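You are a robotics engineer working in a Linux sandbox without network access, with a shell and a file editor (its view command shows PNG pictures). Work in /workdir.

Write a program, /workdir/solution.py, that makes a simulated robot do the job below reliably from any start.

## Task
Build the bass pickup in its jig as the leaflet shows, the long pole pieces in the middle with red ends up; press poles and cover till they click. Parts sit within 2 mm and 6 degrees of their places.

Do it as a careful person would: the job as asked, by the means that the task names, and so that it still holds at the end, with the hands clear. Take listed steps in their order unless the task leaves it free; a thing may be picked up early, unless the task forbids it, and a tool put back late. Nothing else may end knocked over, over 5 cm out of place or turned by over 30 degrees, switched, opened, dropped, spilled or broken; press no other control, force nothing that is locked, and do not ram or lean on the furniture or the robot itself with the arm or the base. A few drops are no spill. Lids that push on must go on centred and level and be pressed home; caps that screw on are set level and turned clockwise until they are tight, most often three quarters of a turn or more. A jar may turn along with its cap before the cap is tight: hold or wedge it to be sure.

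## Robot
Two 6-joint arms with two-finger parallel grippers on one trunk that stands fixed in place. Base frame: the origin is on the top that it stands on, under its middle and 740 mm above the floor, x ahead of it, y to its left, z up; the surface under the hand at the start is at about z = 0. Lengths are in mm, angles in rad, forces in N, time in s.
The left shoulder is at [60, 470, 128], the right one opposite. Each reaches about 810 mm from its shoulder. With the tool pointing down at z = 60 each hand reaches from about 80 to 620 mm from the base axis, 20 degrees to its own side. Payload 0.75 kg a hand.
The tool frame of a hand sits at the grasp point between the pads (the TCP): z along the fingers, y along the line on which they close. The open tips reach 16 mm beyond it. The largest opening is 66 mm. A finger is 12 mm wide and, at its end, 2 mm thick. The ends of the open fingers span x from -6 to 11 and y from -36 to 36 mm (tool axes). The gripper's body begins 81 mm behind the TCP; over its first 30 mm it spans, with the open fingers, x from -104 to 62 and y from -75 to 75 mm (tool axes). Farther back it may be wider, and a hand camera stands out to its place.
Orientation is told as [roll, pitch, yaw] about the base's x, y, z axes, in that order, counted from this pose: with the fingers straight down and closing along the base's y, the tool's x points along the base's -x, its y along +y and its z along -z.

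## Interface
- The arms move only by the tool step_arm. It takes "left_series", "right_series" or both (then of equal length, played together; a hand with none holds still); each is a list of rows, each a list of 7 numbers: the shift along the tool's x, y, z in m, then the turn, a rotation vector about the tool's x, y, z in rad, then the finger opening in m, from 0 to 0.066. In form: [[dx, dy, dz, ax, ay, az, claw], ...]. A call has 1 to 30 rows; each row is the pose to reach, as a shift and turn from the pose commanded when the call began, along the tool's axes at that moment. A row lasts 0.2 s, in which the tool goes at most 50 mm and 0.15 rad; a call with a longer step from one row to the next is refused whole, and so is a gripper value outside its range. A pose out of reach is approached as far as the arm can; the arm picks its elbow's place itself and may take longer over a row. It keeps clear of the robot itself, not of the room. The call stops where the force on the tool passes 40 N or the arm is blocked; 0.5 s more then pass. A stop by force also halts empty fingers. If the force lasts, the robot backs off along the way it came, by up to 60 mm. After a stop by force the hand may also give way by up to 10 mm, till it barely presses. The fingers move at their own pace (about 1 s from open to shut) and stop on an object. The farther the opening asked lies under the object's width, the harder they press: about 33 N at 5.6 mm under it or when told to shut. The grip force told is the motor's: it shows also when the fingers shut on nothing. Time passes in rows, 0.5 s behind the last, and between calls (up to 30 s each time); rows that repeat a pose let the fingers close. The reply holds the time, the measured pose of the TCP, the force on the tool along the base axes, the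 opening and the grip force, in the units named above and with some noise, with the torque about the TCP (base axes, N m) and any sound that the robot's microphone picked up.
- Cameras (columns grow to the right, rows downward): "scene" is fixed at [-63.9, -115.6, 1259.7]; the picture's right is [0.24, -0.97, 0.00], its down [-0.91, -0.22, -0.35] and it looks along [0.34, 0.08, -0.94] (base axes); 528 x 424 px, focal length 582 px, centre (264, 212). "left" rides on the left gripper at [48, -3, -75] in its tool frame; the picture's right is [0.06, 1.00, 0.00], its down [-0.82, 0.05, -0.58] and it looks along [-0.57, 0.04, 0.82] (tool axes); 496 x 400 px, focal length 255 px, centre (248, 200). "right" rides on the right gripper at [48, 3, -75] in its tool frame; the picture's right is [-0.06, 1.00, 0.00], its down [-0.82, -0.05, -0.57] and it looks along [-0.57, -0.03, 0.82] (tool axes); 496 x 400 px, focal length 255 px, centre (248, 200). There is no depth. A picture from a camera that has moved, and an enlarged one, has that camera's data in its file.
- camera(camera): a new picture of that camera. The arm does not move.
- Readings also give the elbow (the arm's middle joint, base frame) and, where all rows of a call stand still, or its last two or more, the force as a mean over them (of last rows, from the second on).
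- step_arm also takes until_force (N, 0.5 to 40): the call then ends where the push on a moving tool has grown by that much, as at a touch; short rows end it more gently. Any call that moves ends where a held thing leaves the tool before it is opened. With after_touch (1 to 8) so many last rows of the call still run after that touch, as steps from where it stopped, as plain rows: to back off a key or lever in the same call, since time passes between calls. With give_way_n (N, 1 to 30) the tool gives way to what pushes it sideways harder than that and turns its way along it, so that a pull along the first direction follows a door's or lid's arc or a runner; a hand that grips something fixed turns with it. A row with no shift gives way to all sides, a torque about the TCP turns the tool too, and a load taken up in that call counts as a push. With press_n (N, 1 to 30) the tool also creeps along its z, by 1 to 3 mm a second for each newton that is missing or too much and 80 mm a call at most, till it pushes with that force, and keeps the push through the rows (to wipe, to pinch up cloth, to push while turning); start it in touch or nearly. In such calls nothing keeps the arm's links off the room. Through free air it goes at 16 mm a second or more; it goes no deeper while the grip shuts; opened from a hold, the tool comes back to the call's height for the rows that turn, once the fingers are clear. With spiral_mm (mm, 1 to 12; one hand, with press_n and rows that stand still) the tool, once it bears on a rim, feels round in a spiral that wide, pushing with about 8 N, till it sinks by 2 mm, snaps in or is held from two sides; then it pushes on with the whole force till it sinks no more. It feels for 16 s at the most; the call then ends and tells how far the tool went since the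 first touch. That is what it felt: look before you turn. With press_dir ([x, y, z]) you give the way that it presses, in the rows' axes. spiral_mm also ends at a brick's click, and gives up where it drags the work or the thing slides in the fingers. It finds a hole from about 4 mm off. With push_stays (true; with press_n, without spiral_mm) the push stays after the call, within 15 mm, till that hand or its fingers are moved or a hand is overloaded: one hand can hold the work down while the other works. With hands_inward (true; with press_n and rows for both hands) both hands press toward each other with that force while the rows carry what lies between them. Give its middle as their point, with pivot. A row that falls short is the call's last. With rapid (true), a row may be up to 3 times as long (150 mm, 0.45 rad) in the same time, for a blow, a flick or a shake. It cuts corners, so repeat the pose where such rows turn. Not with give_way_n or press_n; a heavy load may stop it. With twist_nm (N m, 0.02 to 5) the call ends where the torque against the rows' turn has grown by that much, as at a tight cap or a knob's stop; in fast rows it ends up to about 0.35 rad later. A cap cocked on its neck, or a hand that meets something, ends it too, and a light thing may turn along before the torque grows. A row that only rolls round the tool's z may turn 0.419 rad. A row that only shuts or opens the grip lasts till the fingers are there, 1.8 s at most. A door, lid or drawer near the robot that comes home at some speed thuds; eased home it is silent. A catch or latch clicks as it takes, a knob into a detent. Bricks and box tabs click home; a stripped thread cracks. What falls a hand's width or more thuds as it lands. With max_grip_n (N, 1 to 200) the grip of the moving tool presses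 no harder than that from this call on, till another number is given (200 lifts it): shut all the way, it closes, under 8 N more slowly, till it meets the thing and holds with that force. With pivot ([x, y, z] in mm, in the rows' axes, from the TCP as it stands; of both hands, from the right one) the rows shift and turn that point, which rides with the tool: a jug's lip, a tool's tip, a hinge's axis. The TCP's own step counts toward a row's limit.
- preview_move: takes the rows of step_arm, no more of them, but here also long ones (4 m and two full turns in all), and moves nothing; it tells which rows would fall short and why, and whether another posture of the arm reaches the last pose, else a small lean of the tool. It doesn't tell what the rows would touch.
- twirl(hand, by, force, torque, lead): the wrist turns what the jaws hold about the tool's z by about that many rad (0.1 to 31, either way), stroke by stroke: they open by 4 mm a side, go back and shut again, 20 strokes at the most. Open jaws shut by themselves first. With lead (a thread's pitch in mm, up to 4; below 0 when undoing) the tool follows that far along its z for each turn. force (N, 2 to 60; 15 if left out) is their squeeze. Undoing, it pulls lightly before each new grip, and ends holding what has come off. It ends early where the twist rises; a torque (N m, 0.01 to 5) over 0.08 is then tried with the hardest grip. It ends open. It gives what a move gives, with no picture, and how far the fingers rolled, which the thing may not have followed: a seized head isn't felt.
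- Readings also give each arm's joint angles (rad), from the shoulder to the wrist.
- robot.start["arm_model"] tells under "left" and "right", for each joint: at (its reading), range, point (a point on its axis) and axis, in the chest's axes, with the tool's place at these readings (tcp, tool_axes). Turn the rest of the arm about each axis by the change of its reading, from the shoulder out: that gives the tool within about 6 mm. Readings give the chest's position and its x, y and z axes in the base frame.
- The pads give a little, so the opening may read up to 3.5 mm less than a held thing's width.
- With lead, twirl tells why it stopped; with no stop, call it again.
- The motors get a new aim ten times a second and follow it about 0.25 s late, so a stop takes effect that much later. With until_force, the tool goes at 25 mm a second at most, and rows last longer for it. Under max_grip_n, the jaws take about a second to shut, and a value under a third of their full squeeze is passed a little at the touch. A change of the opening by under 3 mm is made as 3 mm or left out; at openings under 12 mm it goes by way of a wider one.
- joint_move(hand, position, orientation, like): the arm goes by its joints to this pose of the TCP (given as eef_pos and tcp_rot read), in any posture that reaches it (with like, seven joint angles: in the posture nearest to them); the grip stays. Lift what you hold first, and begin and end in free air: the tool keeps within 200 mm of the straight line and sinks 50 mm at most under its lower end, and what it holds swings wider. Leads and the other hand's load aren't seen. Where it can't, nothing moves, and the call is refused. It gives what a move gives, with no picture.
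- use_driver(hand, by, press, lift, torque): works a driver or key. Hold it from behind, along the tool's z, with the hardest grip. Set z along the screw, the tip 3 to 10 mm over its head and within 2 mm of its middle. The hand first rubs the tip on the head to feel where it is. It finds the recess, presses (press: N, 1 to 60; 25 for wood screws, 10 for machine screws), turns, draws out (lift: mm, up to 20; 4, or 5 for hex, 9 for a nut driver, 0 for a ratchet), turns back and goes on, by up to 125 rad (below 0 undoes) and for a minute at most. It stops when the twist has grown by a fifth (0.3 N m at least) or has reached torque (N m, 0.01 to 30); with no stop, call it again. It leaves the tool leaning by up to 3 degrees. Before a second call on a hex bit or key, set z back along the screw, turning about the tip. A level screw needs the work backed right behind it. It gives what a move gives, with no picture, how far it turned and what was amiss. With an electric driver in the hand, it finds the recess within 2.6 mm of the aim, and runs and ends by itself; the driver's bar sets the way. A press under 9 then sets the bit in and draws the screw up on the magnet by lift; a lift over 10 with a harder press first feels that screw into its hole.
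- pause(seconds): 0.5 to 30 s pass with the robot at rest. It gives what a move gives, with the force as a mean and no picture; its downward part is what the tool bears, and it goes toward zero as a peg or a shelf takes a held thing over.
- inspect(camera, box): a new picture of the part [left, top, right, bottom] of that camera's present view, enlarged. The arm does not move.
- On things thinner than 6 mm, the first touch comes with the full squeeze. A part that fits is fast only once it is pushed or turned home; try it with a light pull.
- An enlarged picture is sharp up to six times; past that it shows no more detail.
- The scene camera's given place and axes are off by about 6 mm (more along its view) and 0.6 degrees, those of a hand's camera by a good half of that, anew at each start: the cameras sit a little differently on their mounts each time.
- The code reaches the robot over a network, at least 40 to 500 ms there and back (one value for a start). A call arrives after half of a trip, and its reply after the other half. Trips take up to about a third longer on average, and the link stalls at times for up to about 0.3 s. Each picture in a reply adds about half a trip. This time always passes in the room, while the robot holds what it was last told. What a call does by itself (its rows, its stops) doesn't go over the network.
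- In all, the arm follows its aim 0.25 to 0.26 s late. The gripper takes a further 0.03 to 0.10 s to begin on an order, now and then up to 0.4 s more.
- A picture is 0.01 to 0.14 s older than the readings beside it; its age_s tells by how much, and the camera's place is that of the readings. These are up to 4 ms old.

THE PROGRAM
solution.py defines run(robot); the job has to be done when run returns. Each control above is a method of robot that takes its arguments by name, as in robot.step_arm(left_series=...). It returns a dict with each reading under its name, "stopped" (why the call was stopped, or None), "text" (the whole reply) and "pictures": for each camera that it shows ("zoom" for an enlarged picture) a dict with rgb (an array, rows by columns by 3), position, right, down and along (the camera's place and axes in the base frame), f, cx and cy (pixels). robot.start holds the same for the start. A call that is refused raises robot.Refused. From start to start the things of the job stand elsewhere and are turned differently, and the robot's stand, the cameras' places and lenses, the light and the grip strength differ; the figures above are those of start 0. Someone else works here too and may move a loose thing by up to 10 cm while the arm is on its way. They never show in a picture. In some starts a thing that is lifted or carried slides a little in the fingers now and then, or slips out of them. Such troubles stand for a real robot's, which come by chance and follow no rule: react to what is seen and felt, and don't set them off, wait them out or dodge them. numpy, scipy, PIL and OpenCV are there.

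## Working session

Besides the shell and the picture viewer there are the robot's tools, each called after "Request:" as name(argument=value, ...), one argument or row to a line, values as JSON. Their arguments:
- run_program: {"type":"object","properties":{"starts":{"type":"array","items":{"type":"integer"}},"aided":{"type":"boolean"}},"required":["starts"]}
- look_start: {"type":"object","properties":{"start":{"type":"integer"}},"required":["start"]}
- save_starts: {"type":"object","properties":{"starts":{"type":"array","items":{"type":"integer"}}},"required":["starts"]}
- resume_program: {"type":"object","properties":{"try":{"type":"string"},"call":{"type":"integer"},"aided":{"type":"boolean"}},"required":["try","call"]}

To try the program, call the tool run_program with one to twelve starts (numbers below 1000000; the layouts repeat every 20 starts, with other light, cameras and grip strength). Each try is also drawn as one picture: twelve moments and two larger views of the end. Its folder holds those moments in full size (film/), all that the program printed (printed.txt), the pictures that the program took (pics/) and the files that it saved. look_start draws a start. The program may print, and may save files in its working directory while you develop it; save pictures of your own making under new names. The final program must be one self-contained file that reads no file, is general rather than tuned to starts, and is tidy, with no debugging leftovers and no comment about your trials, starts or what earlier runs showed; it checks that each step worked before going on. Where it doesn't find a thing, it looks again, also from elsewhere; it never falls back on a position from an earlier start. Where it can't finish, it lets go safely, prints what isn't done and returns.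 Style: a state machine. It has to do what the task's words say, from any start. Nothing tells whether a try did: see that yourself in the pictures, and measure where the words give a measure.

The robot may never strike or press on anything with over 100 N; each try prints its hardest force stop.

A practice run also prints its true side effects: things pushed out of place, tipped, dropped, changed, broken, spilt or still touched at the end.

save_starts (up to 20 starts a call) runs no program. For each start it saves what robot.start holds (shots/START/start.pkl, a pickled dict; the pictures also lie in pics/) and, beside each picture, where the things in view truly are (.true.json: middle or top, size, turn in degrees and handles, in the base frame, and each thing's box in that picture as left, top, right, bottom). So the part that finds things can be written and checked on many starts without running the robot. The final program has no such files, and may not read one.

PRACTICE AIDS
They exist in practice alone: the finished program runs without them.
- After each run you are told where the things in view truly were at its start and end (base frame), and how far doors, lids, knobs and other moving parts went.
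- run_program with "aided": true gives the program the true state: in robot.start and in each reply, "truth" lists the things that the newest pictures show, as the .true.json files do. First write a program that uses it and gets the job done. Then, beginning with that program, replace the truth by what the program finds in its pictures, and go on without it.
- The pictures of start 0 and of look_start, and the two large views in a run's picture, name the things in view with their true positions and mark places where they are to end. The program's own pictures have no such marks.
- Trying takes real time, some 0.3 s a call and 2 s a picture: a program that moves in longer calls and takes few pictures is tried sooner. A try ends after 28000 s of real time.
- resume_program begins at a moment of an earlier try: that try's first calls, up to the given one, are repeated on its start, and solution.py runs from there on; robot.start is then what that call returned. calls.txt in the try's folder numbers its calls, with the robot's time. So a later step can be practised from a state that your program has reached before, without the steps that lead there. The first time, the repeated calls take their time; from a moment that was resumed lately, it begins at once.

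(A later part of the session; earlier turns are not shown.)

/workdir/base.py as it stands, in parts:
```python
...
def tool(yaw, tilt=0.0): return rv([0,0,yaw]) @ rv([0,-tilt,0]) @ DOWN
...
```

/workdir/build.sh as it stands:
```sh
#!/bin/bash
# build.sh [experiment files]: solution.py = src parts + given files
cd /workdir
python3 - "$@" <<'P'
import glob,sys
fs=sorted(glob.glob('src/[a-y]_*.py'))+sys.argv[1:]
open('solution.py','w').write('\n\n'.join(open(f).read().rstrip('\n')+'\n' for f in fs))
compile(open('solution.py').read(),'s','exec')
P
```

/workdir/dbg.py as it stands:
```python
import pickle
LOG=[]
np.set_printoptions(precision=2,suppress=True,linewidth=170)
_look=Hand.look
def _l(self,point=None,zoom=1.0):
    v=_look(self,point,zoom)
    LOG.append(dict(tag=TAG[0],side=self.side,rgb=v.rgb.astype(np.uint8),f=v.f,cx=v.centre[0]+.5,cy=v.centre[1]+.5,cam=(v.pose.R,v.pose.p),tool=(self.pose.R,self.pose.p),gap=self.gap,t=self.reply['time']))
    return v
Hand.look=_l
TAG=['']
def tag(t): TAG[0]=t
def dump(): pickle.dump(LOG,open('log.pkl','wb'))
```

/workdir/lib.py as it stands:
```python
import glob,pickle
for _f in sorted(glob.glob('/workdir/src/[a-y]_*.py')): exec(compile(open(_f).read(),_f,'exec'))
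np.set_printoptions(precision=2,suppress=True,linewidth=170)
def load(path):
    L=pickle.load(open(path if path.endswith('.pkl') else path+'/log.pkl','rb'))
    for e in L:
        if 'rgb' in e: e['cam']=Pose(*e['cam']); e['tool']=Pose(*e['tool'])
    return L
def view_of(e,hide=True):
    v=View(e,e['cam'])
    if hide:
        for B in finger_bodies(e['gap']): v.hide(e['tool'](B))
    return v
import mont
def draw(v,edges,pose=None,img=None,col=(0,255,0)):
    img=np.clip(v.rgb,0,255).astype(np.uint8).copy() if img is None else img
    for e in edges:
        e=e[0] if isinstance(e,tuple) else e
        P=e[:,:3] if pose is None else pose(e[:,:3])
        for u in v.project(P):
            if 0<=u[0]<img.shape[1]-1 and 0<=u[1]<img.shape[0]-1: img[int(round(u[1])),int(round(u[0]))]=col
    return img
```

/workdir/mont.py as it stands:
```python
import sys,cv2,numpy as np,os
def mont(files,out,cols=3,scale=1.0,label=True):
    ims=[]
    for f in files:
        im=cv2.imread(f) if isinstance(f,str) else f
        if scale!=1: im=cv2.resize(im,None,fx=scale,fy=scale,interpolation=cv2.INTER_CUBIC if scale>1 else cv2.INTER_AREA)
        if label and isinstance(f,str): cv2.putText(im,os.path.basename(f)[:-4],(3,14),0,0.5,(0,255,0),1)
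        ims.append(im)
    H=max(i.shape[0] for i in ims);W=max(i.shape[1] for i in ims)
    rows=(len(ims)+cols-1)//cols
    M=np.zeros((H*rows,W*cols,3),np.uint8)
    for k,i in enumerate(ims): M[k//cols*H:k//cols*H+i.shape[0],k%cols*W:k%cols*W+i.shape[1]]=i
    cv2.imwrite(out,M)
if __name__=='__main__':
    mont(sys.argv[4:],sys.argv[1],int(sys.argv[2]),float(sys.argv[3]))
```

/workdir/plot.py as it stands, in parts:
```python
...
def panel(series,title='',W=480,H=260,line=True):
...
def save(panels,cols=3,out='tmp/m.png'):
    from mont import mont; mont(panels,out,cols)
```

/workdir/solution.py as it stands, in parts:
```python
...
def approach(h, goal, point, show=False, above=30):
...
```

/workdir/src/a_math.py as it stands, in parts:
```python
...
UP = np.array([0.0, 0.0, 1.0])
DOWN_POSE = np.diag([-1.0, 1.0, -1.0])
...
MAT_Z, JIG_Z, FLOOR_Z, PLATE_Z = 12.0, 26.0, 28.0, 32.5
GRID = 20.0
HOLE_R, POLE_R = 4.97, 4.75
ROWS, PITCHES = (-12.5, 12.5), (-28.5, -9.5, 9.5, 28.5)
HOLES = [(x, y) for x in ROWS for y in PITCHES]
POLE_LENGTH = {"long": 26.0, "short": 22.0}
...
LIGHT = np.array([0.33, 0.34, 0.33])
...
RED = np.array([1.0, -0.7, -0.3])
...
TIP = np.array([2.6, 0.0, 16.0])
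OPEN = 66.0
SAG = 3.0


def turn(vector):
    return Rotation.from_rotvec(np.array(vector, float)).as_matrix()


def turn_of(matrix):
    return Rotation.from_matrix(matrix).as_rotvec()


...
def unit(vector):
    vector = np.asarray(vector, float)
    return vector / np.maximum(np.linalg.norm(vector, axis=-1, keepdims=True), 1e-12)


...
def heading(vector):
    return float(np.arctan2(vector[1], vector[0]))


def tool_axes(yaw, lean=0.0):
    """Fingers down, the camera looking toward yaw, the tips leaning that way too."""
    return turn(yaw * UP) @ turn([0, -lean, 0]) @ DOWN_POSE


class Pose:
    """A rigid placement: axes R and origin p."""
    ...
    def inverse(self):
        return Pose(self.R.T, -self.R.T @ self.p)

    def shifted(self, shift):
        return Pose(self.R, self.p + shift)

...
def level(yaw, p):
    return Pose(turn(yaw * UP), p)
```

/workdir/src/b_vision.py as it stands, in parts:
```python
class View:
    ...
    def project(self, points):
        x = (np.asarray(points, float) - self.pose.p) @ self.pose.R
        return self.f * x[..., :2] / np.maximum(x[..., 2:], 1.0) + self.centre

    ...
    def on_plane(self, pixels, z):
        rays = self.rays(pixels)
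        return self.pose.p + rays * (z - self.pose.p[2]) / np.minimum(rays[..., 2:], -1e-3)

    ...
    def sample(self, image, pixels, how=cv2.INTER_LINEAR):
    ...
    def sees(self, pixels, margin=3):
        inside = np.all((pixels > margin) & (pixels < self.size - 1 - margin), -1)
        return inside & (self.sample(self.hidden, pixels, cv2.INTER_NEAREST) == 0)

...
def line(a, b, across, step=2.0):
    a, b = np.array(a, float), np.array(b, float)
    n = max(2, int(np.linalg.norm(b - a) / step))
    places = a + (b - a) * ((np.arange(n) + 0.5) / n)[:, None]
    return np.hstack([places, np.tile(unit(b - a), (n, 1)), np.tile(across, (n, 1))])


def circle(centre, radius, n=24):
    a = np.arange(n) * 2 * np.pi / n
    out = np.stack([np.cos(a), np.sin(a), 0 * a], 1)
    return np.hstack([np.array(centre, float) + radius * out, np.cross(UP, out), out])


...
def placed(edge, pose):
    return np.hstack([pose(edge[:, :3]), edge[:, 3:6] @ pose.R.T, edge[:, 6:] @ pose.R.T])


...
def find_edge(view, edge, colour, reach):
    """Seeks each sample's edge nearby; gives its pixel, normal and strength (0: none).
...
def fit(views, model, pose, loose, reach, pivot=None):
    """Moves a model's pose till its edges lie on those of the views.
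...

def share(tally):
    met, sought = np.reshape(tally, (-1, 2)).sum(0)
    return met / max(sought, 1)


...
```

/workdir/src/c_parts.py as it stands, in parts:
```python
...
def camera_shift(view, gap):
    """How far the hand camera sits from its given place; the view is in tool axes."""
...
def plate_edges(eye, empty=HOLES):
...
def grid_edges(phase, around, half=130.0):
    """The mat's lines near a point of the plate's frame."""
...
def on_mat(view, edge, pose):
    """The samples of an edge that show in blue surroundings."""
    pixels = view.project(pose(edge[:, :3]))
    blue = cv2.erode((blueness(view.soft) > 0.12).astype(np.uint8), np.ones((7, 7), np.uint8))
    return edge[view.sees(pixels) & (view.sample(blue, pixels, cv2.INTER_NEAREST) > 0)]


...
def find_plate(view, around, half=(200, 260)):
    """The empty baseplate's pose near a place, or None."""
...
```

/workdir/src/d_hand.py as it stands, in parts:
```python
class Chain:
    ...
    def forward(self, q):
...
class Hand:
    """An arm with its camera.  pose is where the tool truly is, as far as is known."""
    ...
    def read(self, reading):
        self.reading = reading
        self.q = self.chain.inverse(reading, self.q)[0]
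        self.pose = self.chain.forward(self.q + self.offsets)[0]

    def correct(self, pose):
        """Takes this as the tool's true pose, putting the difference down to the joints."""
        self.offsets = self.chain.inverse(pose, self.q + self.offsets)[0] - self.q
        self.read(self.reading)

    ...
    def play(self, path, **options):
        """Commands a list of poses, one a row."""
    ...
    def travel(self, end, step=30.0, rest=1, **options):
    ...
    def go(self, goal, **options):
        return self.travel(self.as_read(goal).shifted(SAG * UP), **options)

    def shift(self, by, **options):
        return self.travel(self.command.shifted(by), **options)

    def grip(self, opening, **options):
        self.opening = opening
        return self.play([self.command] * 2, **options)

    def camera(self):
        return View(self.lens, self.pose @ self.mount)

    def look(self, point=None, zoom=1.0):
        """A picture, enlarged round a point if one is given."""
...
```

View /workdir/tmp/m.png

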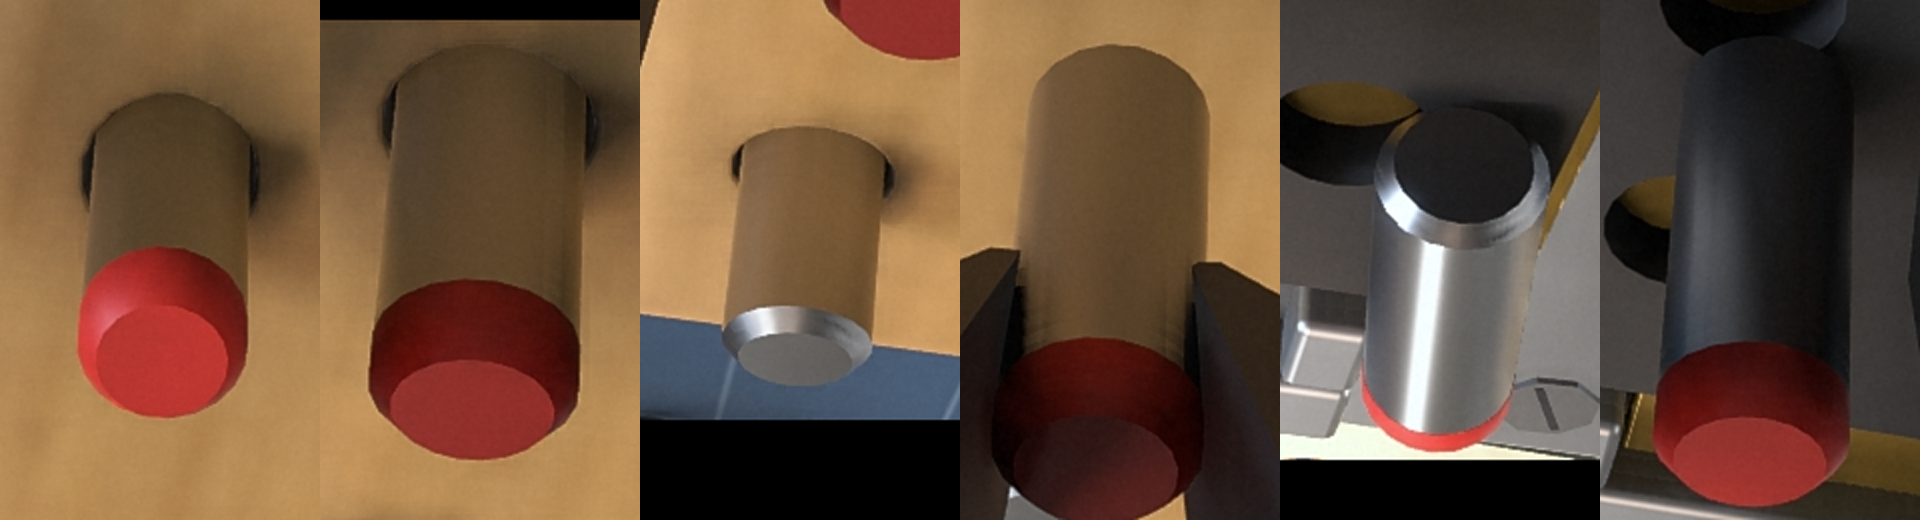

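```bash
cd /workdir && cat > an10.py <<'E'
from lib import *
from scipy.optimize import least_squares
L=load('runs/008_start0')
def arcs(eye,P,kind,foot):
    R,r,c,b,Rr=P; Ln=POLE_LENGTH[kind]; out=[]
    def arc(z,rad,a0,a1,n=24):
        a=heading(eye)+np.radians(np.linspace(a0,a1,n)); o=np.stack([np.cos(a),np.sin(a),0*a],1)
        return np.hstack([rad*o+[0,0,z],np.cross(UP,o),o])
    out.append((arc(Ln,r,-70,70),'any')); out.append((arc(Ln,r,130,230),'any'))
    if kind=='long':
        out.append((arc(Ln-b,Rr,-70,70),-RED))
    else: out.append((arc(Ln-c,R,-70,70),'any'))
    al=np.arccos(R/np.hypot(*eye[:2]))
    for s in(1,-1):
        n=np.array([np.cos(heading(eye)+s*al),np.sin(heading(eye)+s*al),0])
        out.append((line(R*n+[0,0,2 if foot else 12],R*n+[0,0,11 if foot else Ln-5],n,.5),'any'))
        if kind=='long' and not foot: out.append((line(Rr*n+[0,0,Ln-3.5],Rr*n+[0,0,Ln-1.5],n,.2),-RED))
    if foot: out.append((arc(c,R,-70,70),'any'))
    return out
cases=[(6,'long',(380,123,12),0),(7,'long',(380,123,12),0),(16,'long',(335,165,12),0),(17,'long',(335,165,12),0),(7,'short',(380,81,12),0),(17,'short',(335,123,12),0),(9,'long',None,1),(19,'long',None,1)]
P=np.array([4.75,3.65,1.1,4.0,4.85]); V=[view_of(L[c[0]],False) for c in cases]
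T=[]
for c,v in zip(cases,V):
    if c[2] is None:
        g=L[c[0]-1]['tool']; src=level(0,(380,123,12) if c[0]==9 else (335,165,12)); T.append(L[c[0]]['tool']@g.inverse()@src)
    else: T.append(level(0,c[2]))
for it in range(5):
    for k,(c,v) in enumerate(zip(cases,V)):
        if it==0: T[k],t=fit([v],lambda e:arcs(e,P,c[1],c[3]),T[k],[.01,.01,1e-4,3,3,.3],2.5,[0,0,20])
    M=[]
    for k,(c,v) in enumerate(zip(cases,V)):
        eye=T[k].inverse()(v.pose.p); M.append((eye,[find_edge(v,placed(e,T[k]),col,5) for e,col in arcs(eye,P,c[1],c[3])]))
    def res(x):
        r=[(x[0]-4.75)*1e3]
        for k,(c,v) in enumerate(zip(cases,V)):
            y=x[5+5*k:10+5*k]; Tk=T[k]@Pose(turn([y[0],y[1],0]),y[2:])
            for (e,col),(f,a,s) in zip(arcs(M[k][0],x[:5],c[1],c[3]),M[k][1]): r+=list(np.sum((f-v.project(Tk(e[:,:3])))*a,1)*(s>0))
            r+=list(y*[30,30,.1,.1,.1])
        return np.array(r)
    S=least_squares(res,np.r_[P,np.zeros(5*len(V))],loss='cauchy',f_scale=.5); P=S.x[:5]
    for k in range(len(V)): y=S.x[5+5*k:10+5*k]; T[k]=T[k]@Pose(turn([y[0],y[1],0]),y[2:])
    print(P,np.median(np.abs(S.fun)))
ims=[]
for k,(c,v) in enumerate(zip(cases,V)):
    print(c,T[k].p,T[k]([0,0,26]),np.degrees(turn_of(T[k].R)))
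    im=draw(v,arcs(M[k][0],P,c[1],c[3]),T[k]); x,y=v.project(T[k]([0,0,16])).astype(int)
    ims.append(cv2.resize(cv2.copyMakeBorder(im[...,::-1],140,140,140,140,0)[y:y+280,x+70:x+210],None,fx=1.7,fy=1.7,interpolation=cv2.INTER_CUBIC))
mont.mont(ims,'tmp/m.png',8)
E
python3 an10.py
```

```text
[4.75 3.69 1.33 3.79 4.69] 0.1280068886811706
[4.75 3.71 1.34 3.8  4.68] 0.11575823131438415
[4.75 3.72 1.34 3.8  4.68] 0.11130169464610101
[4.75 3.72 1.35 3.8  4.68] 0.11275222020167201
[4.75 3.72 1.35 3.8  4.68] 0.1123081609404177
(6, 'long', (380, 123, 12), 0) [379.8  123.07  11.86] [379.89 123.01  37.86] [ 0.14  0.19 -0.  ]
(7, 'long', (380, 123, 12), 0) [380.44 122.08  10.84] [380.38 122.12  36.84] [-0.08 -0.12  0.  ]
(16, 'long', (335, 165, 12), 0) [334.81 165.52  12.72] [335.37 165.13  38.71] [ 0.87  1.24 -0.01]
(17, 'long', (335, 165, 12), 0) [335.65 162.94  10.42] [335.76 162.77  36.42] [ 0.37  0.23 -0.  ]
(7, 'short', (380, 81, 12), 0) [380.42  80.03  11.23] [380.44  79.56  37.22] [1.05 0.05 0.  ]
(17, 'short', (335, 123, 12), 0) [335.35 120.85  10.52] [335.53 120.11  36.51] [1.65 0.4  0.  ]
(9, 'long', None, 1) [374.91 123.36  36.74] [375.32 124.54  62.71] [-2.6   0.9  -0.25]
(19, 'long', None, 1) [330.1  164.98  40.73] [330.28 165.91  66.72] [-2.06  0.4  -0.39]
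```

View /workdir/tmp/m.png

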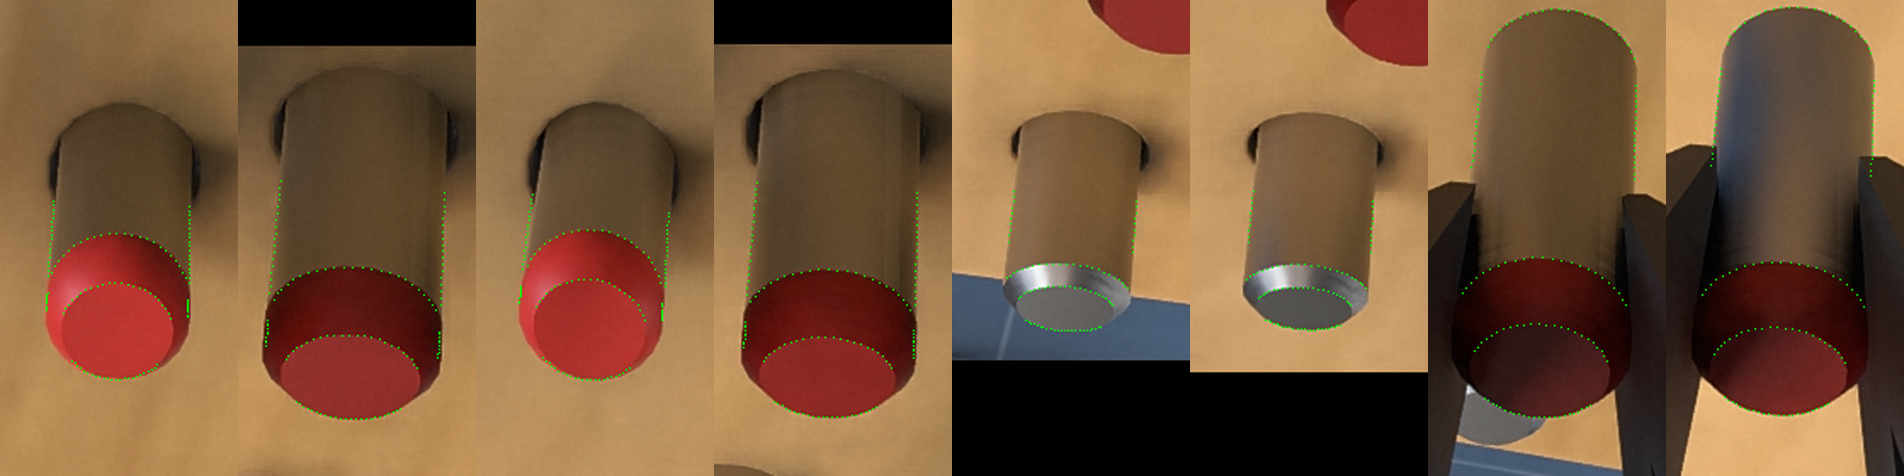

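```bash
cd /workdir && cat >> an10.py <<'E'
print()
for k,c in enumerate(cases):
    if c[1]=='long':
        t=L[c[0]]['tool'].inverse()@T[k]; print(c[0],t.p,t([0,0,26]),np.degrees(np.arctan2(t.R[0,2],-t.R[2,2])))
for held,ids in((6,(8,9,12,13)),(7,(18,19,22))):
    inh=L[cases[held][0]]['tool'].inverse()@T[held]
    for i in ids:
        v=view_of(L[i],False); Q,t=fit([v],lambda e:arcs(e,P,'long',i not in(8,18)),L[i]['tool']@inh,[.03,.03,1e-4,2,2,2],1.0,[0,0,20])
        u=L[i]['tool'].inverse()@Q; print(i,'tool',u.p,u([0,0,26]),'world',Q.p,np.degrees(turn_of(Q.R))[:2],t[:,0],'tcp',L[i]['tool'].p)
E
python3 an10.py | tail -14
```

```text
6 [24.03  4.7  65.05] [14.86  4.37 40.72] -20.645832434637416
7 [10.74  0.05 30.47] [ 1.02 -0.03  6.36] -21.9489900277073
16 [29.68 -3.3  67.87] [20.05 -3.34 43.72] -21.751045242419913
17 [ 9.43 -0.2  31.46] [-0.63 -0.07  7.48] -22.75807755636395
9 [ 9.64  0.05 30.35] [ 1.63 -0.07  5.62] -17.946049591805643
19 [ 7.49  0.04 30.56] [-0.96 -0.04  5.97] -18.955686132925536
8 tool [10.77  0.03 30.28] [ 1.13 -0.02  6.14] world [380.63 121.79  10.76] [-0.27 -0.29] [24 24 23 13  0  5  6] tcp [380.29 123.16  42.87]
9 tool [ 9.64  0.05 30.36] [ 1.63 -0.06  5.62] world [374.91 123.36  36.73] [-2.59  0.9 ] [23 24 24 16 18 24] tcp [375.47 125.    68.54]
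12 tool [ 9.77 -0.02 30.04] [ 1.83 -0.02  5.29] world [332.94 -61.72  32.33] [-4.02 -0.89] [24 24 24 16 18 22] tcp [332.5  -59.63  63.85]
13 tool [11.3  -0.12 28.11] [ 2.69 -0.16  3.58] world [335.5  -67.87  31.09] [-4.93 -1.86] [ 7  0  0 13 14 15] tcp [334.92 -66.58  61.35]
18 tool [ 8.67  0.21 30.27] [-1.37  0.01  6.29] world [335.86 162.88  10.11] [ 0.44 -0.78] [24 24 24 11  0  6  8] tcp [334.82 166.28  41.4 ]
19 tool [ 7.49  0.04 30.55] [-0.95 -0.04  5.96] world [330.1  164.98  40.74] [-2.07  0.39] [24 24 24 15 15 24] tcp [329.89 168.91  71.95]
22 tool [ 7.63  0.02 30.3 ] [-0.75 -0.02  5.69] world [357.53 -63.08  31.75] [-3.07 -1.14] [24 24 24 16 13 24] tcp [356.49 -58.9   62.7 ]
```

```bash
cd /workdir && cat > e2.py <<'E'
def run(robot):
    L=Hand(robot,'left'); R=Hand(robot,'right'); d=np.radians; out=[]
    R.go(Pose(DOWN_POSE,[280,-300,230]))
    A=tool_axes(d(-80),d(24))
    L.go(Pose(A,[345,-30,170])); L.go(Pose(A,[345,-40,130]))
    def rec(t): out.append((t,L.reply['time'],L.chain.inverse(L.command,L.q)[0],L.q.copy(),L.force.copy(),np.array(L.reply['left_wrist_torque'])))
    for k in range(10): L.play([L.command]); rec('null')
    c=L.command
    for k in range(14): L.play([c@Pose(turn([0,0,1e-4*(k%2==0)]))]); rec('tiny')
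    for k in range(14): L.play([c@Pose(turn([0,2e-3*(k%2==0),0]))]); rec('small')
    for j,amp,n in((1,.04,8),(2,.025,8),(4,.016,8),(0,.008,6)):
        q0=L.chain.inverse(L.command,L.q)[0]
        for a in np.r_[np.arange(1,n+1),np.arange(n-1,-n-1,-1),np.arange(-n+1,1)]:
            q=q0.copy(); q[j]+=a*amp/n; L.play([L.chain.forward(q)[0]]); rec('j%d'%j)
    pickle.dump(out,open('out.pkl','wb'))
E
./build.sh dbg.py e2.py; cat plot.py
```

```text
import numpy as np,cv2
COL=[(255,0,0),(0,0,255),(0,160,0),(0,160,200),(200,0,200),(0,0,0)]
def panel(series,title='',W=480,H=260,line=True):
    im=np.full((H,W,3),255,np.uint8)
    S=[(np.arange(len(s)),np.asarray(s,float)) if not isinstance(s,tuple) else (np.asarray(s[0],float),np.asarray(s[1],float)) for s in series]
    x0=min(np.nanmin(s[0]) for s in S);x1=max(np.nanmax(s[0]) for s in S);y0=min(np.nanmin(s[1]) for s in S);y1=max(np.nanmax(s[1]) for s in S)
    X=lambda x:int(55+(x-x0)/(x1-x0+1e-12)*(W-65)); Y=lambda y:int(H-20-(y-y0)/(y1-y0+1e-12)*(H-40))
    for y in np.linspace(y0,y1,5): cv2.line(im,(55,Y(y)),(W-10,Y(y)),(225,)*3); cv2.putText(im,f'{y:.4g}',(0,Y(y)+4),0,0.38,(0,0,0),1)
    for x in np.linspace(x0,x1,5): cv2.line(im,(X(x),20),(X(x),H-20),(225,)*3); cv2.putText(im,f'{x:.4g}',(X(x)-20,H-5),0,0.38,(0,0,0),1)
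    for k,(x,y) in enumerate(S):
        P=[(X(a),Y(b)) for a,b in zip(x,y) if np.isfinite(b)]
        for p in P: cv2.circle(im,p,2,COL[k%6],-1)
        if line: cv2.polylines(im,[np.array(P)],False,COL[k%6])
    cv2.putText(im,title,(60,13),0,0.45,(0,0,0),1); return im
def save(panels,cols=3,out='tmp/m.png'):
    from mont import mont; mont(panels,out,cols)
```

Request:
run_program(
  starts=[0],
  aided=true,
)

```text
start 0: the program ran to its end; ended at 152 s after 161 calls; force stops 0; side effects: none; picture: runs/009_start0/film.png
truly, at the start (base frame, mm): pickup coil middle [393.0, -140.0, 18.0], turned -3.0 degrees; pickup coil middle [486.0, -223.0, 18.0], turned -98.0 degrees; short pole piece middle [380.0, 165.0, 23.0], turned -90.0 degrees; long pole piece middle [425.0, 165.0, 25.0], turned -90.0 degrees; long pole piece middle [335.0, 165.0, 25.0], turned -90.0 degrees; short pole piece middle [380.0, 81.0, 23.0], turned -90.0 degrees; short pole piece middle [425.0, 81.0, 23.0], turned -90.0 degrees; long pole piece middle [380.0, 123.0, 25.0], turned -90.0 degrees; long pole piece middle [425.0, 123.0, 25.0], turned -90.0 degrees; short pole piece middle [335.0, 123.0, 23.0], turned -90.0 degrees; pickup cover middle [211.0, -132.0, 18.0], turned -89.0 degrees; pickup baseplate middle [345.0, -50.0, 29.0], turned -90.0 degrees; pickup project board middle [365.0, -50.0, 16.0], turned -90.0 degrees; pickup leaflet middle [636.0, -56.0, 133.0], turned -88.0 degrees; tour t-shirt middle [364.0, 436.0, 35.0], its own corners (two of the hem, then the upper outer ends) [[388.0, 376.0, 1.0], [341.0, 427.0, 1.0], [375.0, 542.0, 1.0], [403.0, 460.0, 1.0]], the middle of its top edge [386.0, 452.0, 77.0], 17% lying open
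truly, at the end (base frame, mm): pickup coil middle [393.0, -140.0, 18.0], turned -3.0 degrees; pickup coil middle [486.0, -223.0, 18.0], turned -98.0 degrees; short pole piece middle [380.0, 165.0, 23.0], turned -90.0 degrees; long pole piece middle [425.0, 165.0, 25.0], turned -90.0 degrees; long pole piece middle [335.0, 165.0, 25.0], turned -90.0 degrees; short pole piece middle [380.0, 81.0, 23.0], turned -90.0 degrees; short pole piece middle [425.0, 81.0, 23.0], turned -90.0 degrees; long pole piece middle [380.0, 123.0, 25.0], turned -90.0 degrees; long pole piece middle [425.0, 123.0, 25.0], turned -90.0 degrees; short pole piece middle [335.0, 123.0, 23.0], turned -90.0 degrees; pickup cover middle [211.0, -132.0, 18.0], turned -89.0 degrees; pickup baseplate middle [345.0, -50.0, 29.0], turned -90.0 degrees; pickup project board middle [365.0, -50.0, 16.0], turned -90.0 degrees; pickup leaflet middle [636.0, -56.0, 133.0], turned -88.0 degrees; orange patch plug middle [292.0, -489.0, 7.0], turned 172.0 degrees; red patch plug middle [253.0, -489.0, 7.0], turned 8.0 degrees
```

```bash
cd /workdir && cat > an11.py <<'E'
from lib import *
import plot
O=pickle.load(open('runs/009_start0/out.pkl','rb'))
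qc=np.array([o[2] for o in O]);q=np.array([o[3] for o in O]);F=np.array([o[4] for o in O])
P=[plot.panel([(qc[:,j]-q[0,j])*1e3,(q[:,j]-q[0,j])*1e3],'j%d cmd(blue) act(red) mrad'%j,W=800,H=270) for j in range(6)]
P+=[plot.panel(list(F.T),'F',W=800,H=270),plot.panel(list(np.array([o[5] for o in O]).T),'T',W=800,H=270)]
plot.save(P,2)
E
python3 an11.py
```

```text
(no output)
```

View /workdir/tmp/m.png

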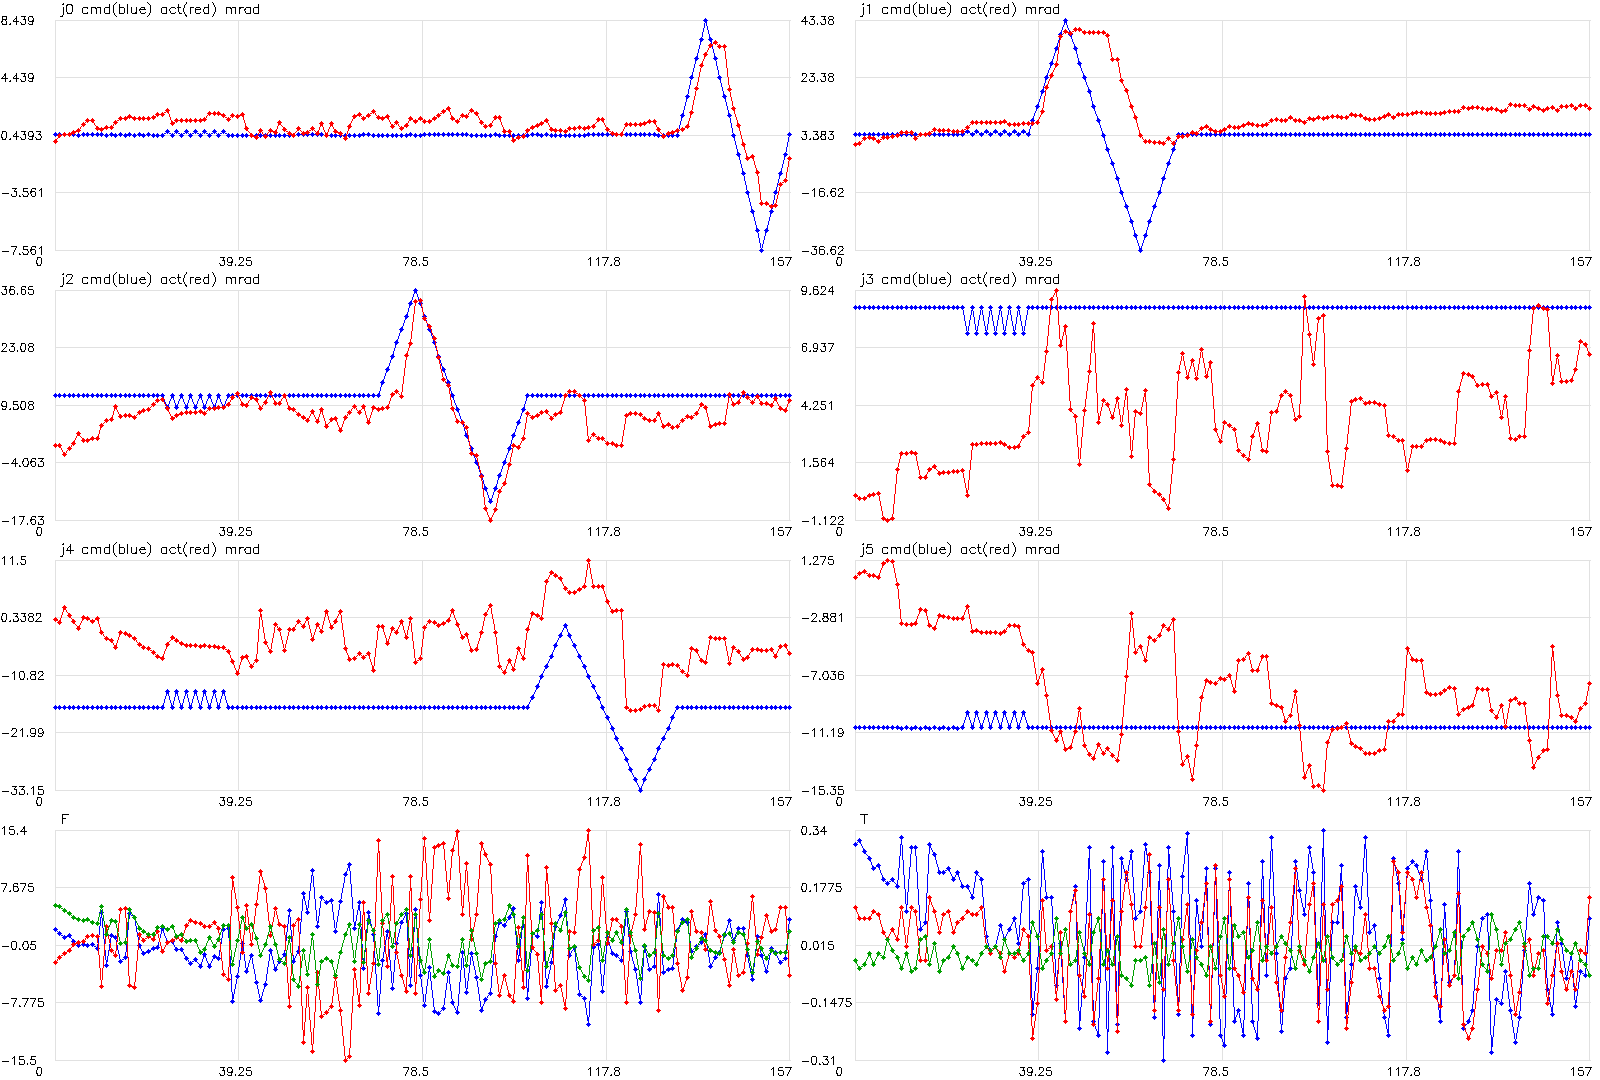

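```bash
cd /workdir && python3 - <<'E'
s=open('src/a_math.py').read()
s=s.replace("HOLE_R, POLE_R = 4.97, 4.75\n","HOLE_R, POLE_R, FLAT_R, CHAMFER, CAP = 4.97, 4.72, 3.7, 1.34, 3.78\n")
open('src/a_math.py','w').write(s)
s=open('src/b_vision.py').read()
s=s.replace('''def circle(centre, radius, n=24):
    a = np.arange(n) * 2 * np.pi / n
''','''def circle(centre, radius, n=24, middle=0.0, span=2 * np.pi):
    a = middle + span * ((np.arange(n) + 0.5) / n - 0.5)
''')
s=s.replace('''def share(tally):''','''def likeliest(view, edges, poses):
    """The one of many poses that lays the edges on the clearest changes of colour."""
    R, p = np.array([pose.R for pose in poses]), np.array([pose.p for pose in poses])
    score = np.zeros(len(poses))
    for edge, colour in edges:
        points = np.einsum("nij,mj->nmi", R, edge[::2, :3]) + p[:, None]
        pixels = view.project(points)
        along = unit(view.project(points + 0.1 * np.einsum("nij,mj->nmi", R, edge[::2, 3:6])) - pixels)
        across = 2.0 * along[..., ::-1] * [-1, 1]
        a, b = view.sample(view.soft, pixels + across), view.sample(view.soft, pixels - across)
        change = np.linalg.norm(a - b, axis=-1) / ((a + b) @ LIGHT / 2 + 25)
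        score += np.where(view.sees(pixels), np.minimum(change, 0.25), 0.08).sum(1)
    return poses[int(np.argmax(score))]


def share(tally):''')
open('src/b_vision.py','w').write(s)
s=open('src/c_parts.py').read()
s+='''

def pole_edges(eye, kind, lowest=0.0):
    """A pole standing on its frame's origin, in sight from that height up."""
    length, toward = POLE_LENGTH[kind], heading(eye)
    slope = (eye[2] - length) / max(np.hypot(*eye[:2]), 1e-3)
    collar = (length - CAP, -RED) if kind == "long" else (length - CHAMFER, "any")
    edges = [(circle([0, 0, length], FLAT_R, 20, toward, 2.4), "any"),
             (circle([0, 0, length], FLAT_R, 16, toward + np.pi, 1.7 if slope < 1.2 else 3.4), "any"),
             (circle([0, 0, collar[0]], POLE_R - 0.05, 24, toward, 2.4), collar[1])]
    grazing = np.arccos(min(POLE_R / max(np.hypot(*eye[:2]), 1e-3), 1.0))
    outs = [turn((toward + s * grazing) * UP)[:, 0] for s in (1, -1)]
    edges.append((np.vstack([line(POLE_R * out + (lowest + 2) * UP, POLE_R * out + (length - 4) * UP,
                                  out, 0.7) for out in outs]), "any"))
    if lowest == 0:
        edges.append((circle([0, 0, CHAMFER], POLE_R, 24, toward, 2.4), "any"))
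    return edges


def held_pole(view, tool, kind, guess):
    """Where a pole sits in the fingers (tool axes), or None.  It can only slide and rock."""
    model = lambda eye: pole_edges(eye, kind)
    top = POLE_LENGTH[kind] * UP
    rock = guess.R.T @ [0, 1, 0]
    ray = unit((tool @ guess).inverse()(view.pose.p) - top)
    tries = [tool @ guess @ Pose(turn(a * rock), top - turn(a * rock) @ top + b * np.cross(rock, ray) + c * ray)
             for a in np.arange(-0.2, 0.21, 0.025) for b in np.arange(-5, 5.1, 0.35) for c in (-3, 0, 3)]
    pose = likeliest(view, model((tool @ guess).inverse()(view.pose.p)), tries)
    pose, tally = fit([view], model, pose, [0.03, 0.03, 1e-4, 2, 2, 2], 0.6, top)
    return tool.inverse() @ pose, tally
'''
open('src/c_parts.py','w').write(s)
s=open('src/d_hand.py').read()
s=s.replace('''    def grip(self''','''    def approach(self, goal, point, height):
        """Lowers a point of the tool to that height over its place at the goal.

        The joints have play, so the way is slanted to keep each one turning the same way.
        """
        target = goal(point)
        out = unit((target - self.chain.points[0]) * [1, 1, 0])
        slant = UP + 0.2 * out + 0.12 * np.cross(UP, out)
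        for _ in range(30):
            now = self.pose(point)
            above = now[2] - target[2]
            if above < height + 0.4:
                break
            step = target + max(above - 2.5, height) * slant - now
            if self.shift(step * [0.8, 0.8, 1], rest=0)["stopped"]:
                break
            if SHOW: print('  e', self.pose(point) - target - (self.pose(point)[2] - target[2]) * slant * [1, 1, 0])

    def hover(self, goal, point, height):
        """Comes down to about that height over the goal, turned as at the goal."""
        target = goal(point)
        out = unit((target - self.chain.points[0]) * [1, 1, 0])
        slant = UP + 0.2 * out + 0.12 * np.cross(UP, out)
        self.go(goal.shifted((height + 22) * slant), rest=0)
        self.shift(target + (height + 6) * slant - self.pose(point), step=12, rest=0)
        step = target + height * slant - self.pose.p - goal.R @ point
        self.travel(Pose(goal.R @ self.pose.R.T @ self.command.R, self.command.p + step), rest=0)

    def turn_round(self):
        """Takes up the shoulder's play upward, so that a lift starts straight."""
        q = self.chain.inverse(self.command, self.q)[0]
        q[1] -= SHOULDER_PLAY
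        self.play([self.chain.forward(q)[0]])

    def grip(self''')
open('src/d_hand.py','w').write(s)
s=open('src/a_math.py').read()
s=s.replace("SAG = 3.0\n","SAG = 3.0\nSHOULDER_PLAY = 0.03\nSHOW = False\n")
open('src/a_math.py','w').write(s)
E
cat > an12.py <<'E'
from lib import *
import time
L=load('runs/008_start0')
A=tool_axes(np.radians(-80),np.radians(22))
for i in (9,12,19,22):
    g=Pose(A.T,[10.5,0,28.5]); t=time.time()
    h,tal=held_pole(view_of(L[i]),L[i]['tool'],'long',g); print(h.p,h([0,0,26]),np.degrees(np.arctan2(h.R[0,2],-h.R[2,2])),tal.tolist(),time.time()-t)
E
python3 an12.py
cat > e1.py <<'E'
def relock(h, board, views, empty=HOLES, loose=(.03,4), reach=3.0):
    v=views[-1]
    around=board.inverse()(v.on_plane(v.size*[.5,.3],MAT_Z))
    G=on_mat(v,grid_edges((14,14),around),board)
    P,tal=fit(views,lambda e:plate_edges(e,empty)+[(G,'grid')],board,[loose[0]]*3+[loose[1]]*3,reach,around)
    old=h.pose; h.correct(board@P.inverse()@h.pose)
    print(' fix',h.pose.p-old.p,np.degrees(turn_of(h.pose.R@old.R.T)),tal.tolist())
def truth(h,name):
    r=h.robot.camera(camera=h.side)
    return [(t['centre'],t['tilt']) for t in (r['truth']['things'] if isinstance(r['truth'],dict) else r['truth']) if name in t['name']]
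def extra(r): return [l for l in r['text'].split('\n') if not l.startswith(('left','right','chest','time','stops so'))]
def lean_of(h): return np.arctan2(-h.R[0,2],-h.R[2,2])
KP=np.array([43,265,227,10,37,10])*1000.
def run(robot):
  global SHOW
  try:
    L=Hand(robot,'left'); R=Hand(robot,'right'); d=np.radians
    R.go(Pose(DOWN_POSE,[280,-300,230]))
    board=level(0,[345,-50,0]); A=tool_axes(d(-80),d(24))
    L.go(Pose(tool_axes(d(-80),d(10)),[330,20,170]))
    v=L.look(); P=find_plate(v,board.p); L.correct(board@P.inverse()@L.pose); relock(L,board,[L.look()])
    L.go(Pose(tool_axes(d(-80)),[275,100,80]))
    v=L.look(L.pose(TIP),2); v.pose=L.mount; v.hidden[:]=0
    sh,q=camera_shift(v,L.gap); print(sh,q); L.mount=L.mount.shifted(sh)
    L.go(Pose(A,[340,-10,110])); relock(L,board,[L.look()],reach=6)
    empty=list(HOLES)
    for n,(src,hole,mode) in enumerate([((35,173),(-12.5,-9.5),0),((-10,215),(12.5,-9.5),1),((80,173),(-12.5,9.5),2)]):
        top=board([*src,38.0]); print('POLE',n,mode)
        G=np.array([2.6,0,10.0]); goal=Pose(A,top-5*UP-A@G)
        L.opening=26; L.hover(goal,G,28); tag('rack'); relock(L,board,[L.look()],[]); v=L.look(top,4)
        Q,tal=fit([v],lambda e:pole_edges(e,'long',10),level(0,top-26*UP),[.003,.003,1e-4,3,3,.3],2.5,26*UP); print('pole',Q.p,tal[:,0]); top=Q(26*UP); goal=Pose(A,top-5*UP-A@G)
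        L.approach(goal,G,0); print('at',L.pose(G)-goal(G))
        L.grip(0); held=L.pose.inverse()@Q; held.p[1]=0; p0=L.pose(held.p); L.turn_round(); print('gap',L.gap,'lean',np.degrees(lean_of(held)),held.p,L.pose(held.p)-p0)
        for k in range(12):
            e=L.pose(held.p)-p0
            if e[2]>11: break
            L.shift([-.7*e[0],-.7*e[1],3],rest=0); print(L.pose(held.p)-p0,end=' ')
        L.shift(UP*40,step=15); tag('held'); v=L.look(L.pose(held(13*UP)),4); held,tal=held_pole(v,L.pose,'long',held); print('\nheld',np.degrees(lean_of(held)),held.p,tal[:,0])
        foot=held.p; B=tool_axes(d(-80),lean_of(held))
        H=board([*hole,PLATE_Z]); goal=Pose(B,H-B@foot)
        L.hover(goal,foot,28); tag('over'); relock(L,board,[L.look()],empty); SHOW=n==0
        L.approach(goal,foot,8); relock(L,board,[L.look(H,2)],empty,reach=1.5)
        L.approach(goal,foot,0.5); SHOW=False; tag('near'); L.look(H+8*UP,4)
        out=unit((H-L.chain.points[0])*[1,1,0]); still=0
        for k in range(8):
            z=L.pose(foot)[2]; r=L.shift(-1.5*UP,rest=0); print(L.pose(foot)-H,L.force,extra(r))
            still+=z-L.pose(foot)[2]<0.4
            if still>1: break
        tag('in'); L.look(H+8*UP,4)
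        if (L.pose(foot)-H)[2]<-1.5:
            c0=L.chain.inverse(L.command,L.q)[0]; J=L.chain.forward(L.q)[1]
            for k in range(1,12):
                if mode==0: r=L.shift(-3*UP-1.0*out,rest=1)
                elif mode==1: r=L.play([L.chain.forward(c0+J[:3].T@[0,0,-2.3*k]/KP)[0]]*2)
                else: r=L.play([L.command]*4,press_n=2.5*k,press_dir=[float(x) for x in L.command.R.T@unit(-UP-.33*out)])
                print(k,L.pose(foot)-H,np.degrees(turn_of(L.pose.R@B.T)).round(1),L.force.round(),extra(r),r['stopped'])
                if r['stopped'] or any('click' in x for x in extra(r)): break
            tag('pressed'); L.look(H+8*UP,4)
            L.travel(L.chain.forward(c0)[0],step=8,rest=1); print('eased',L.pose(foot)-H)
        L.grip(20); print('opened',L.pose(foot)-H); L.turn_round(); L.shift(UP*25,step=10); tag('after'); L.look(H+8*UP,4); empty.remove(hole)
        L.go(L.pose.shifted(UP*40)); print(truth(L,'long'),truth(L,'baseplate'))
  finally: dump()
E
./build.sh dbg.py e1.py
```

```text
[ 9.73  0.07 30.17] [ 1.75 -0.06  5.43] -17.877837557184602 [[16, 17], [16, 16], [16, 16], [26, 26], [24, 24]] 0.11224865913391113
[ 9.87 -0.02 29.83] [ 1.96 -0.01  5.06] -17.70545375875217 [[17, 17], [16, 16], [16, 16], [26, 26], [23, 24]] 0.09686636924743652
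[ 7.59  0.04 30.32] [-0.8  -0.03  5.72] -18.840557442208787 [[20, 20], [16, 16], [16, 16], [18, 18], [24, 24]] 0.09597969055175781
[ 7.73  0.02 30.04] [-0.58 -0.01  5.41] -18.644068204560593 [[20, 20], [16, 16], [16, 16], [17, 18], [23, 24]] 0.09674644470214844
```

Request:
run_program(
  starts=[0],
  aided=true,
)

```text
start 0: the program ran to its end; ended at 196 s after 210 calls; force stops 0; side effects: none; picture: runs/010_start0/film.png
truly, at the start (base frame, mm): pickup coil middle [393.0, -140.0, 18.0], turned -3.0 degrees; pickup coil middle [486.0, -223.0, 18.0], turned -98.0 degrees; short pole piece middle [380.0, 165.0, 23.0], turned -90.0 degrees; long pole piece middle [425.0, 165.0, 25.0], turned -90.0 degrees; long pole piece middle [335.0, 165.0, 25.0], turned -90.0 degrees; short pole piece middle [380.0, 81.0, 23.0], turned -90.0 degrees; short pole piece middle [425.0, 81.0, 23.0], turned -90.0 degrees; long pole piece middle [380.0, 123.0, 25.0], turned -90.0 degrees; long pole piece middle [425.0, 123.0, 25.0], turned -90.0 degrees; short pole piece middle [335.0, 123.0, 23.0], turned -90.0 degrees; pickup cover middle [211.0, -132.0, 18.0], turned -89.0 degrees; pickup baseplate middle [345.0, -50.0, 29.0], turned -90.0 degrees; pickup project board middle [365.0, -50.0, 16.0], turned -90.0 degrees; pickup leaflet middle [636.0, -56.0, 133.0], turned -88.0 degrees; tour t-shirt middle [364.0, 436.0, 35.0], its own corners (two of the hem, then the upper outer ends) [[388.0, 376.0, 1.0], [341.0, 427.0, 1.0], [375.0, 542.0, 1.0], [403.0, 460.0, 1.0]], the middle of its top edge [386.0, 452.0, 77.0], 17% lying open
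truly, at the end (base frame, mm): pickup coil middle [389.0, -142.0, 18.0], turned -3.0 degrees; pickup coil middle [483.0, -224.0, 18.0], turned -97.0 degrees; long pole piece middle [353.0, -61.0, 41.0], turned -91.0 degrees; long pole piece middle [304.0, -57.0, 31.0], turned 177.0 degrees; long pole piece middle [127.0, 10.0, 5.0], turned -178.0 degrees; pickup cover middle [206.0, -134.0, 18.0], turned -90.0 degrees; pickup baseplate middle [340.0, -52.0, 29.0], turned -90.0 degrees; pickup project board middle [361.0, -52.0, 16.0], turned -90.0 degrees; orange patch plug middle [292.0, -489.0, 7.0], turned 172.0 degrees; red patch plug middle [253.0, -489.0, 7.0], turned 8.0 degrees; orange patch plug middle [328.0, -489.0, 7.0], turned 11.0 degrees; red patch plug middle [217.0, -489.0, 7.0], turned 155.0 degrees; pickup leaflet middle [636.0, -56.0, 133.0], turned -88.0 degrees; orange patch lead middle [310.0, -600.0, 3.0]; red patch lead middle [235.0, -600.0, 3.0]
pened [ 0.83 -1.44 -0.46]
[([424.0, 165.0, 25.0], 0), ([330.0, -52.0, 37.0], 90), ([424.0, 123.0, 25.0], 0)] [([345.0, -50.0, 29.0], 0)]
POLE 1 1
 fix [ 2.71 -1.55  0.88] [ 0.04  0.21 -0.16] [[25, 84], [0, 0], [164, 207]]
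pole [334.97 164.96  11.79] [19 16 24 27]
at [ 0.18 -0.07 -0.31]
gap 8.0 lean 24.410922837127146 [10.3  0.  27.9] [-0.21 -0.48  0.22]
[-0.37 -0.51  1.42] [-0.53  0.48  3.21] [-0.43  0.7   5.62] [-1.32  1.34  8.43] [ 0.43  0.81 12.  ] 
held 24.77598310927537 [10.68 -0.05 28.31] [20 16 15 21 23]
 fix [-2.11  0.31  0.24] [-0.27 -0.09  0.01] [[74, 83], [76, 85], [250, 257]]
 fix [ 0.    0.07 -0.36] [-0.06  0.01 -0.07] [[61, 65], [71, 89], [45, 47]]
[ 0.49  0.08 -1.44] [ 3.3 -5.6  3.2] []
[ 0.59 -0.02 -1.44] [ 2.4 -1.7  4.6] []
1 [ 0.59 -0.37 -1.83] [0.1 0.1 0.3] [  8. -12.  10.] [] None
2 [-0.17  0.92 -4.25] [ 0.5  0.1 -0.1] [  7. -11.   8.] [] None
3 [-0.18  1.08 -4.27] [0.6 0.1 0. ] [ 4. -7.  8.] [] None
4 [-0.49  1.78 -5.25] [ 0.9 -0.4  0. ] [  6. -11.   9.] ['heard: snap'] None
5 [-0.52  1.82 -5.35] [ 1.  -0.4 -0.1] [  6. -13.  12.] [] None
6 [-0.97  3.31 -6.78] [ 1.4 -0.4 -0.5] [-2.  2.  8.] [] None
7 [-1.05  4.14 -7.66] [ 1.9 -0.5 -0.3] [  9. -16.  15.] [] None
8 [ -1.63   6.22 -10.3 ] [ 2.4 -0.5 -0.4] [  5. -10.  14.] [] None
9 [ -1.91   8.4  -12.83] [ 3.  -0.5 -0.6] [  7. -14.  17.] [] None
10 [ -1.99   8.43 -12.92] [ 2.8 -0.5 -0.6] [ 15. -26.  21.] [] None
11 [ -2.01   8.6  -12.95] [ 2.9 -0.7 -0.7] [ 13. -25.  22.] [] None
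eased [ -1.76   6.89 -11.33]
opened [-0.85  1.37 -6.97]
[([424.0, 165.0, 25.0], 0), ([357.0, -60.0, 41.0], 0), ([330.0, -52.0, 37.0], 90), ([424.0, 123.0, 25.0], 0)] [([345.0, -50.0, 29.0], 0)]
POLE 2 2
 fix [ 2.33 -1.54  0.8 ] [-0.01  0.37 -0.13] [[0, 0], [0, 0], [148, 156]]
pole [424.91 122.8   11.75] [19 16 24 26]
at [ 0.3   0.49 -1.13]
gap 8.0 lean 25.202028340359906 [10.51  0.   27.73] [-0.03  0.37 -0.02]
[-0.22  0.65  0.05] [-0.44  0.57  1.05] [-0.44  0.47  2.35] [-0.53  0.25  5.27] [-1.32  0.55  8.4 ] [-0.26 -0.37 11.1 ] 
held 25.27320483116421 [11.18 -0.09 27.65] [20 16 15 24 23]
 fix [-1.01  0.66  0.04] [-0.28 -0.29  0.02] [[60, 84], [57, 96], [242, 266]]
 fix [-0.18  0.24 -0.08] [0.02 0.09 0.35] [[48, 79], [59, 67], [35, 40]]
[3.69 0.22 0.47] [ 7.6 14.7 12.1] []
[ 4.06 -0.95 -0.31] [ 7.4 15.7 12.3] []
[ 4.32 -1.8  -0.6 ] [11.6  7.1 14.7] []
opened [-21.25 -11.34 -12.15]
[([420.0, 163.0, 25.0], 0), ([353.0, -61.0, 41.0], 0), ([304.0, -57.0, 31.0], 90), ([127.0, 10.0, 5.0], 90)] [([340.0, -52.0, 29.0], 0)]
```

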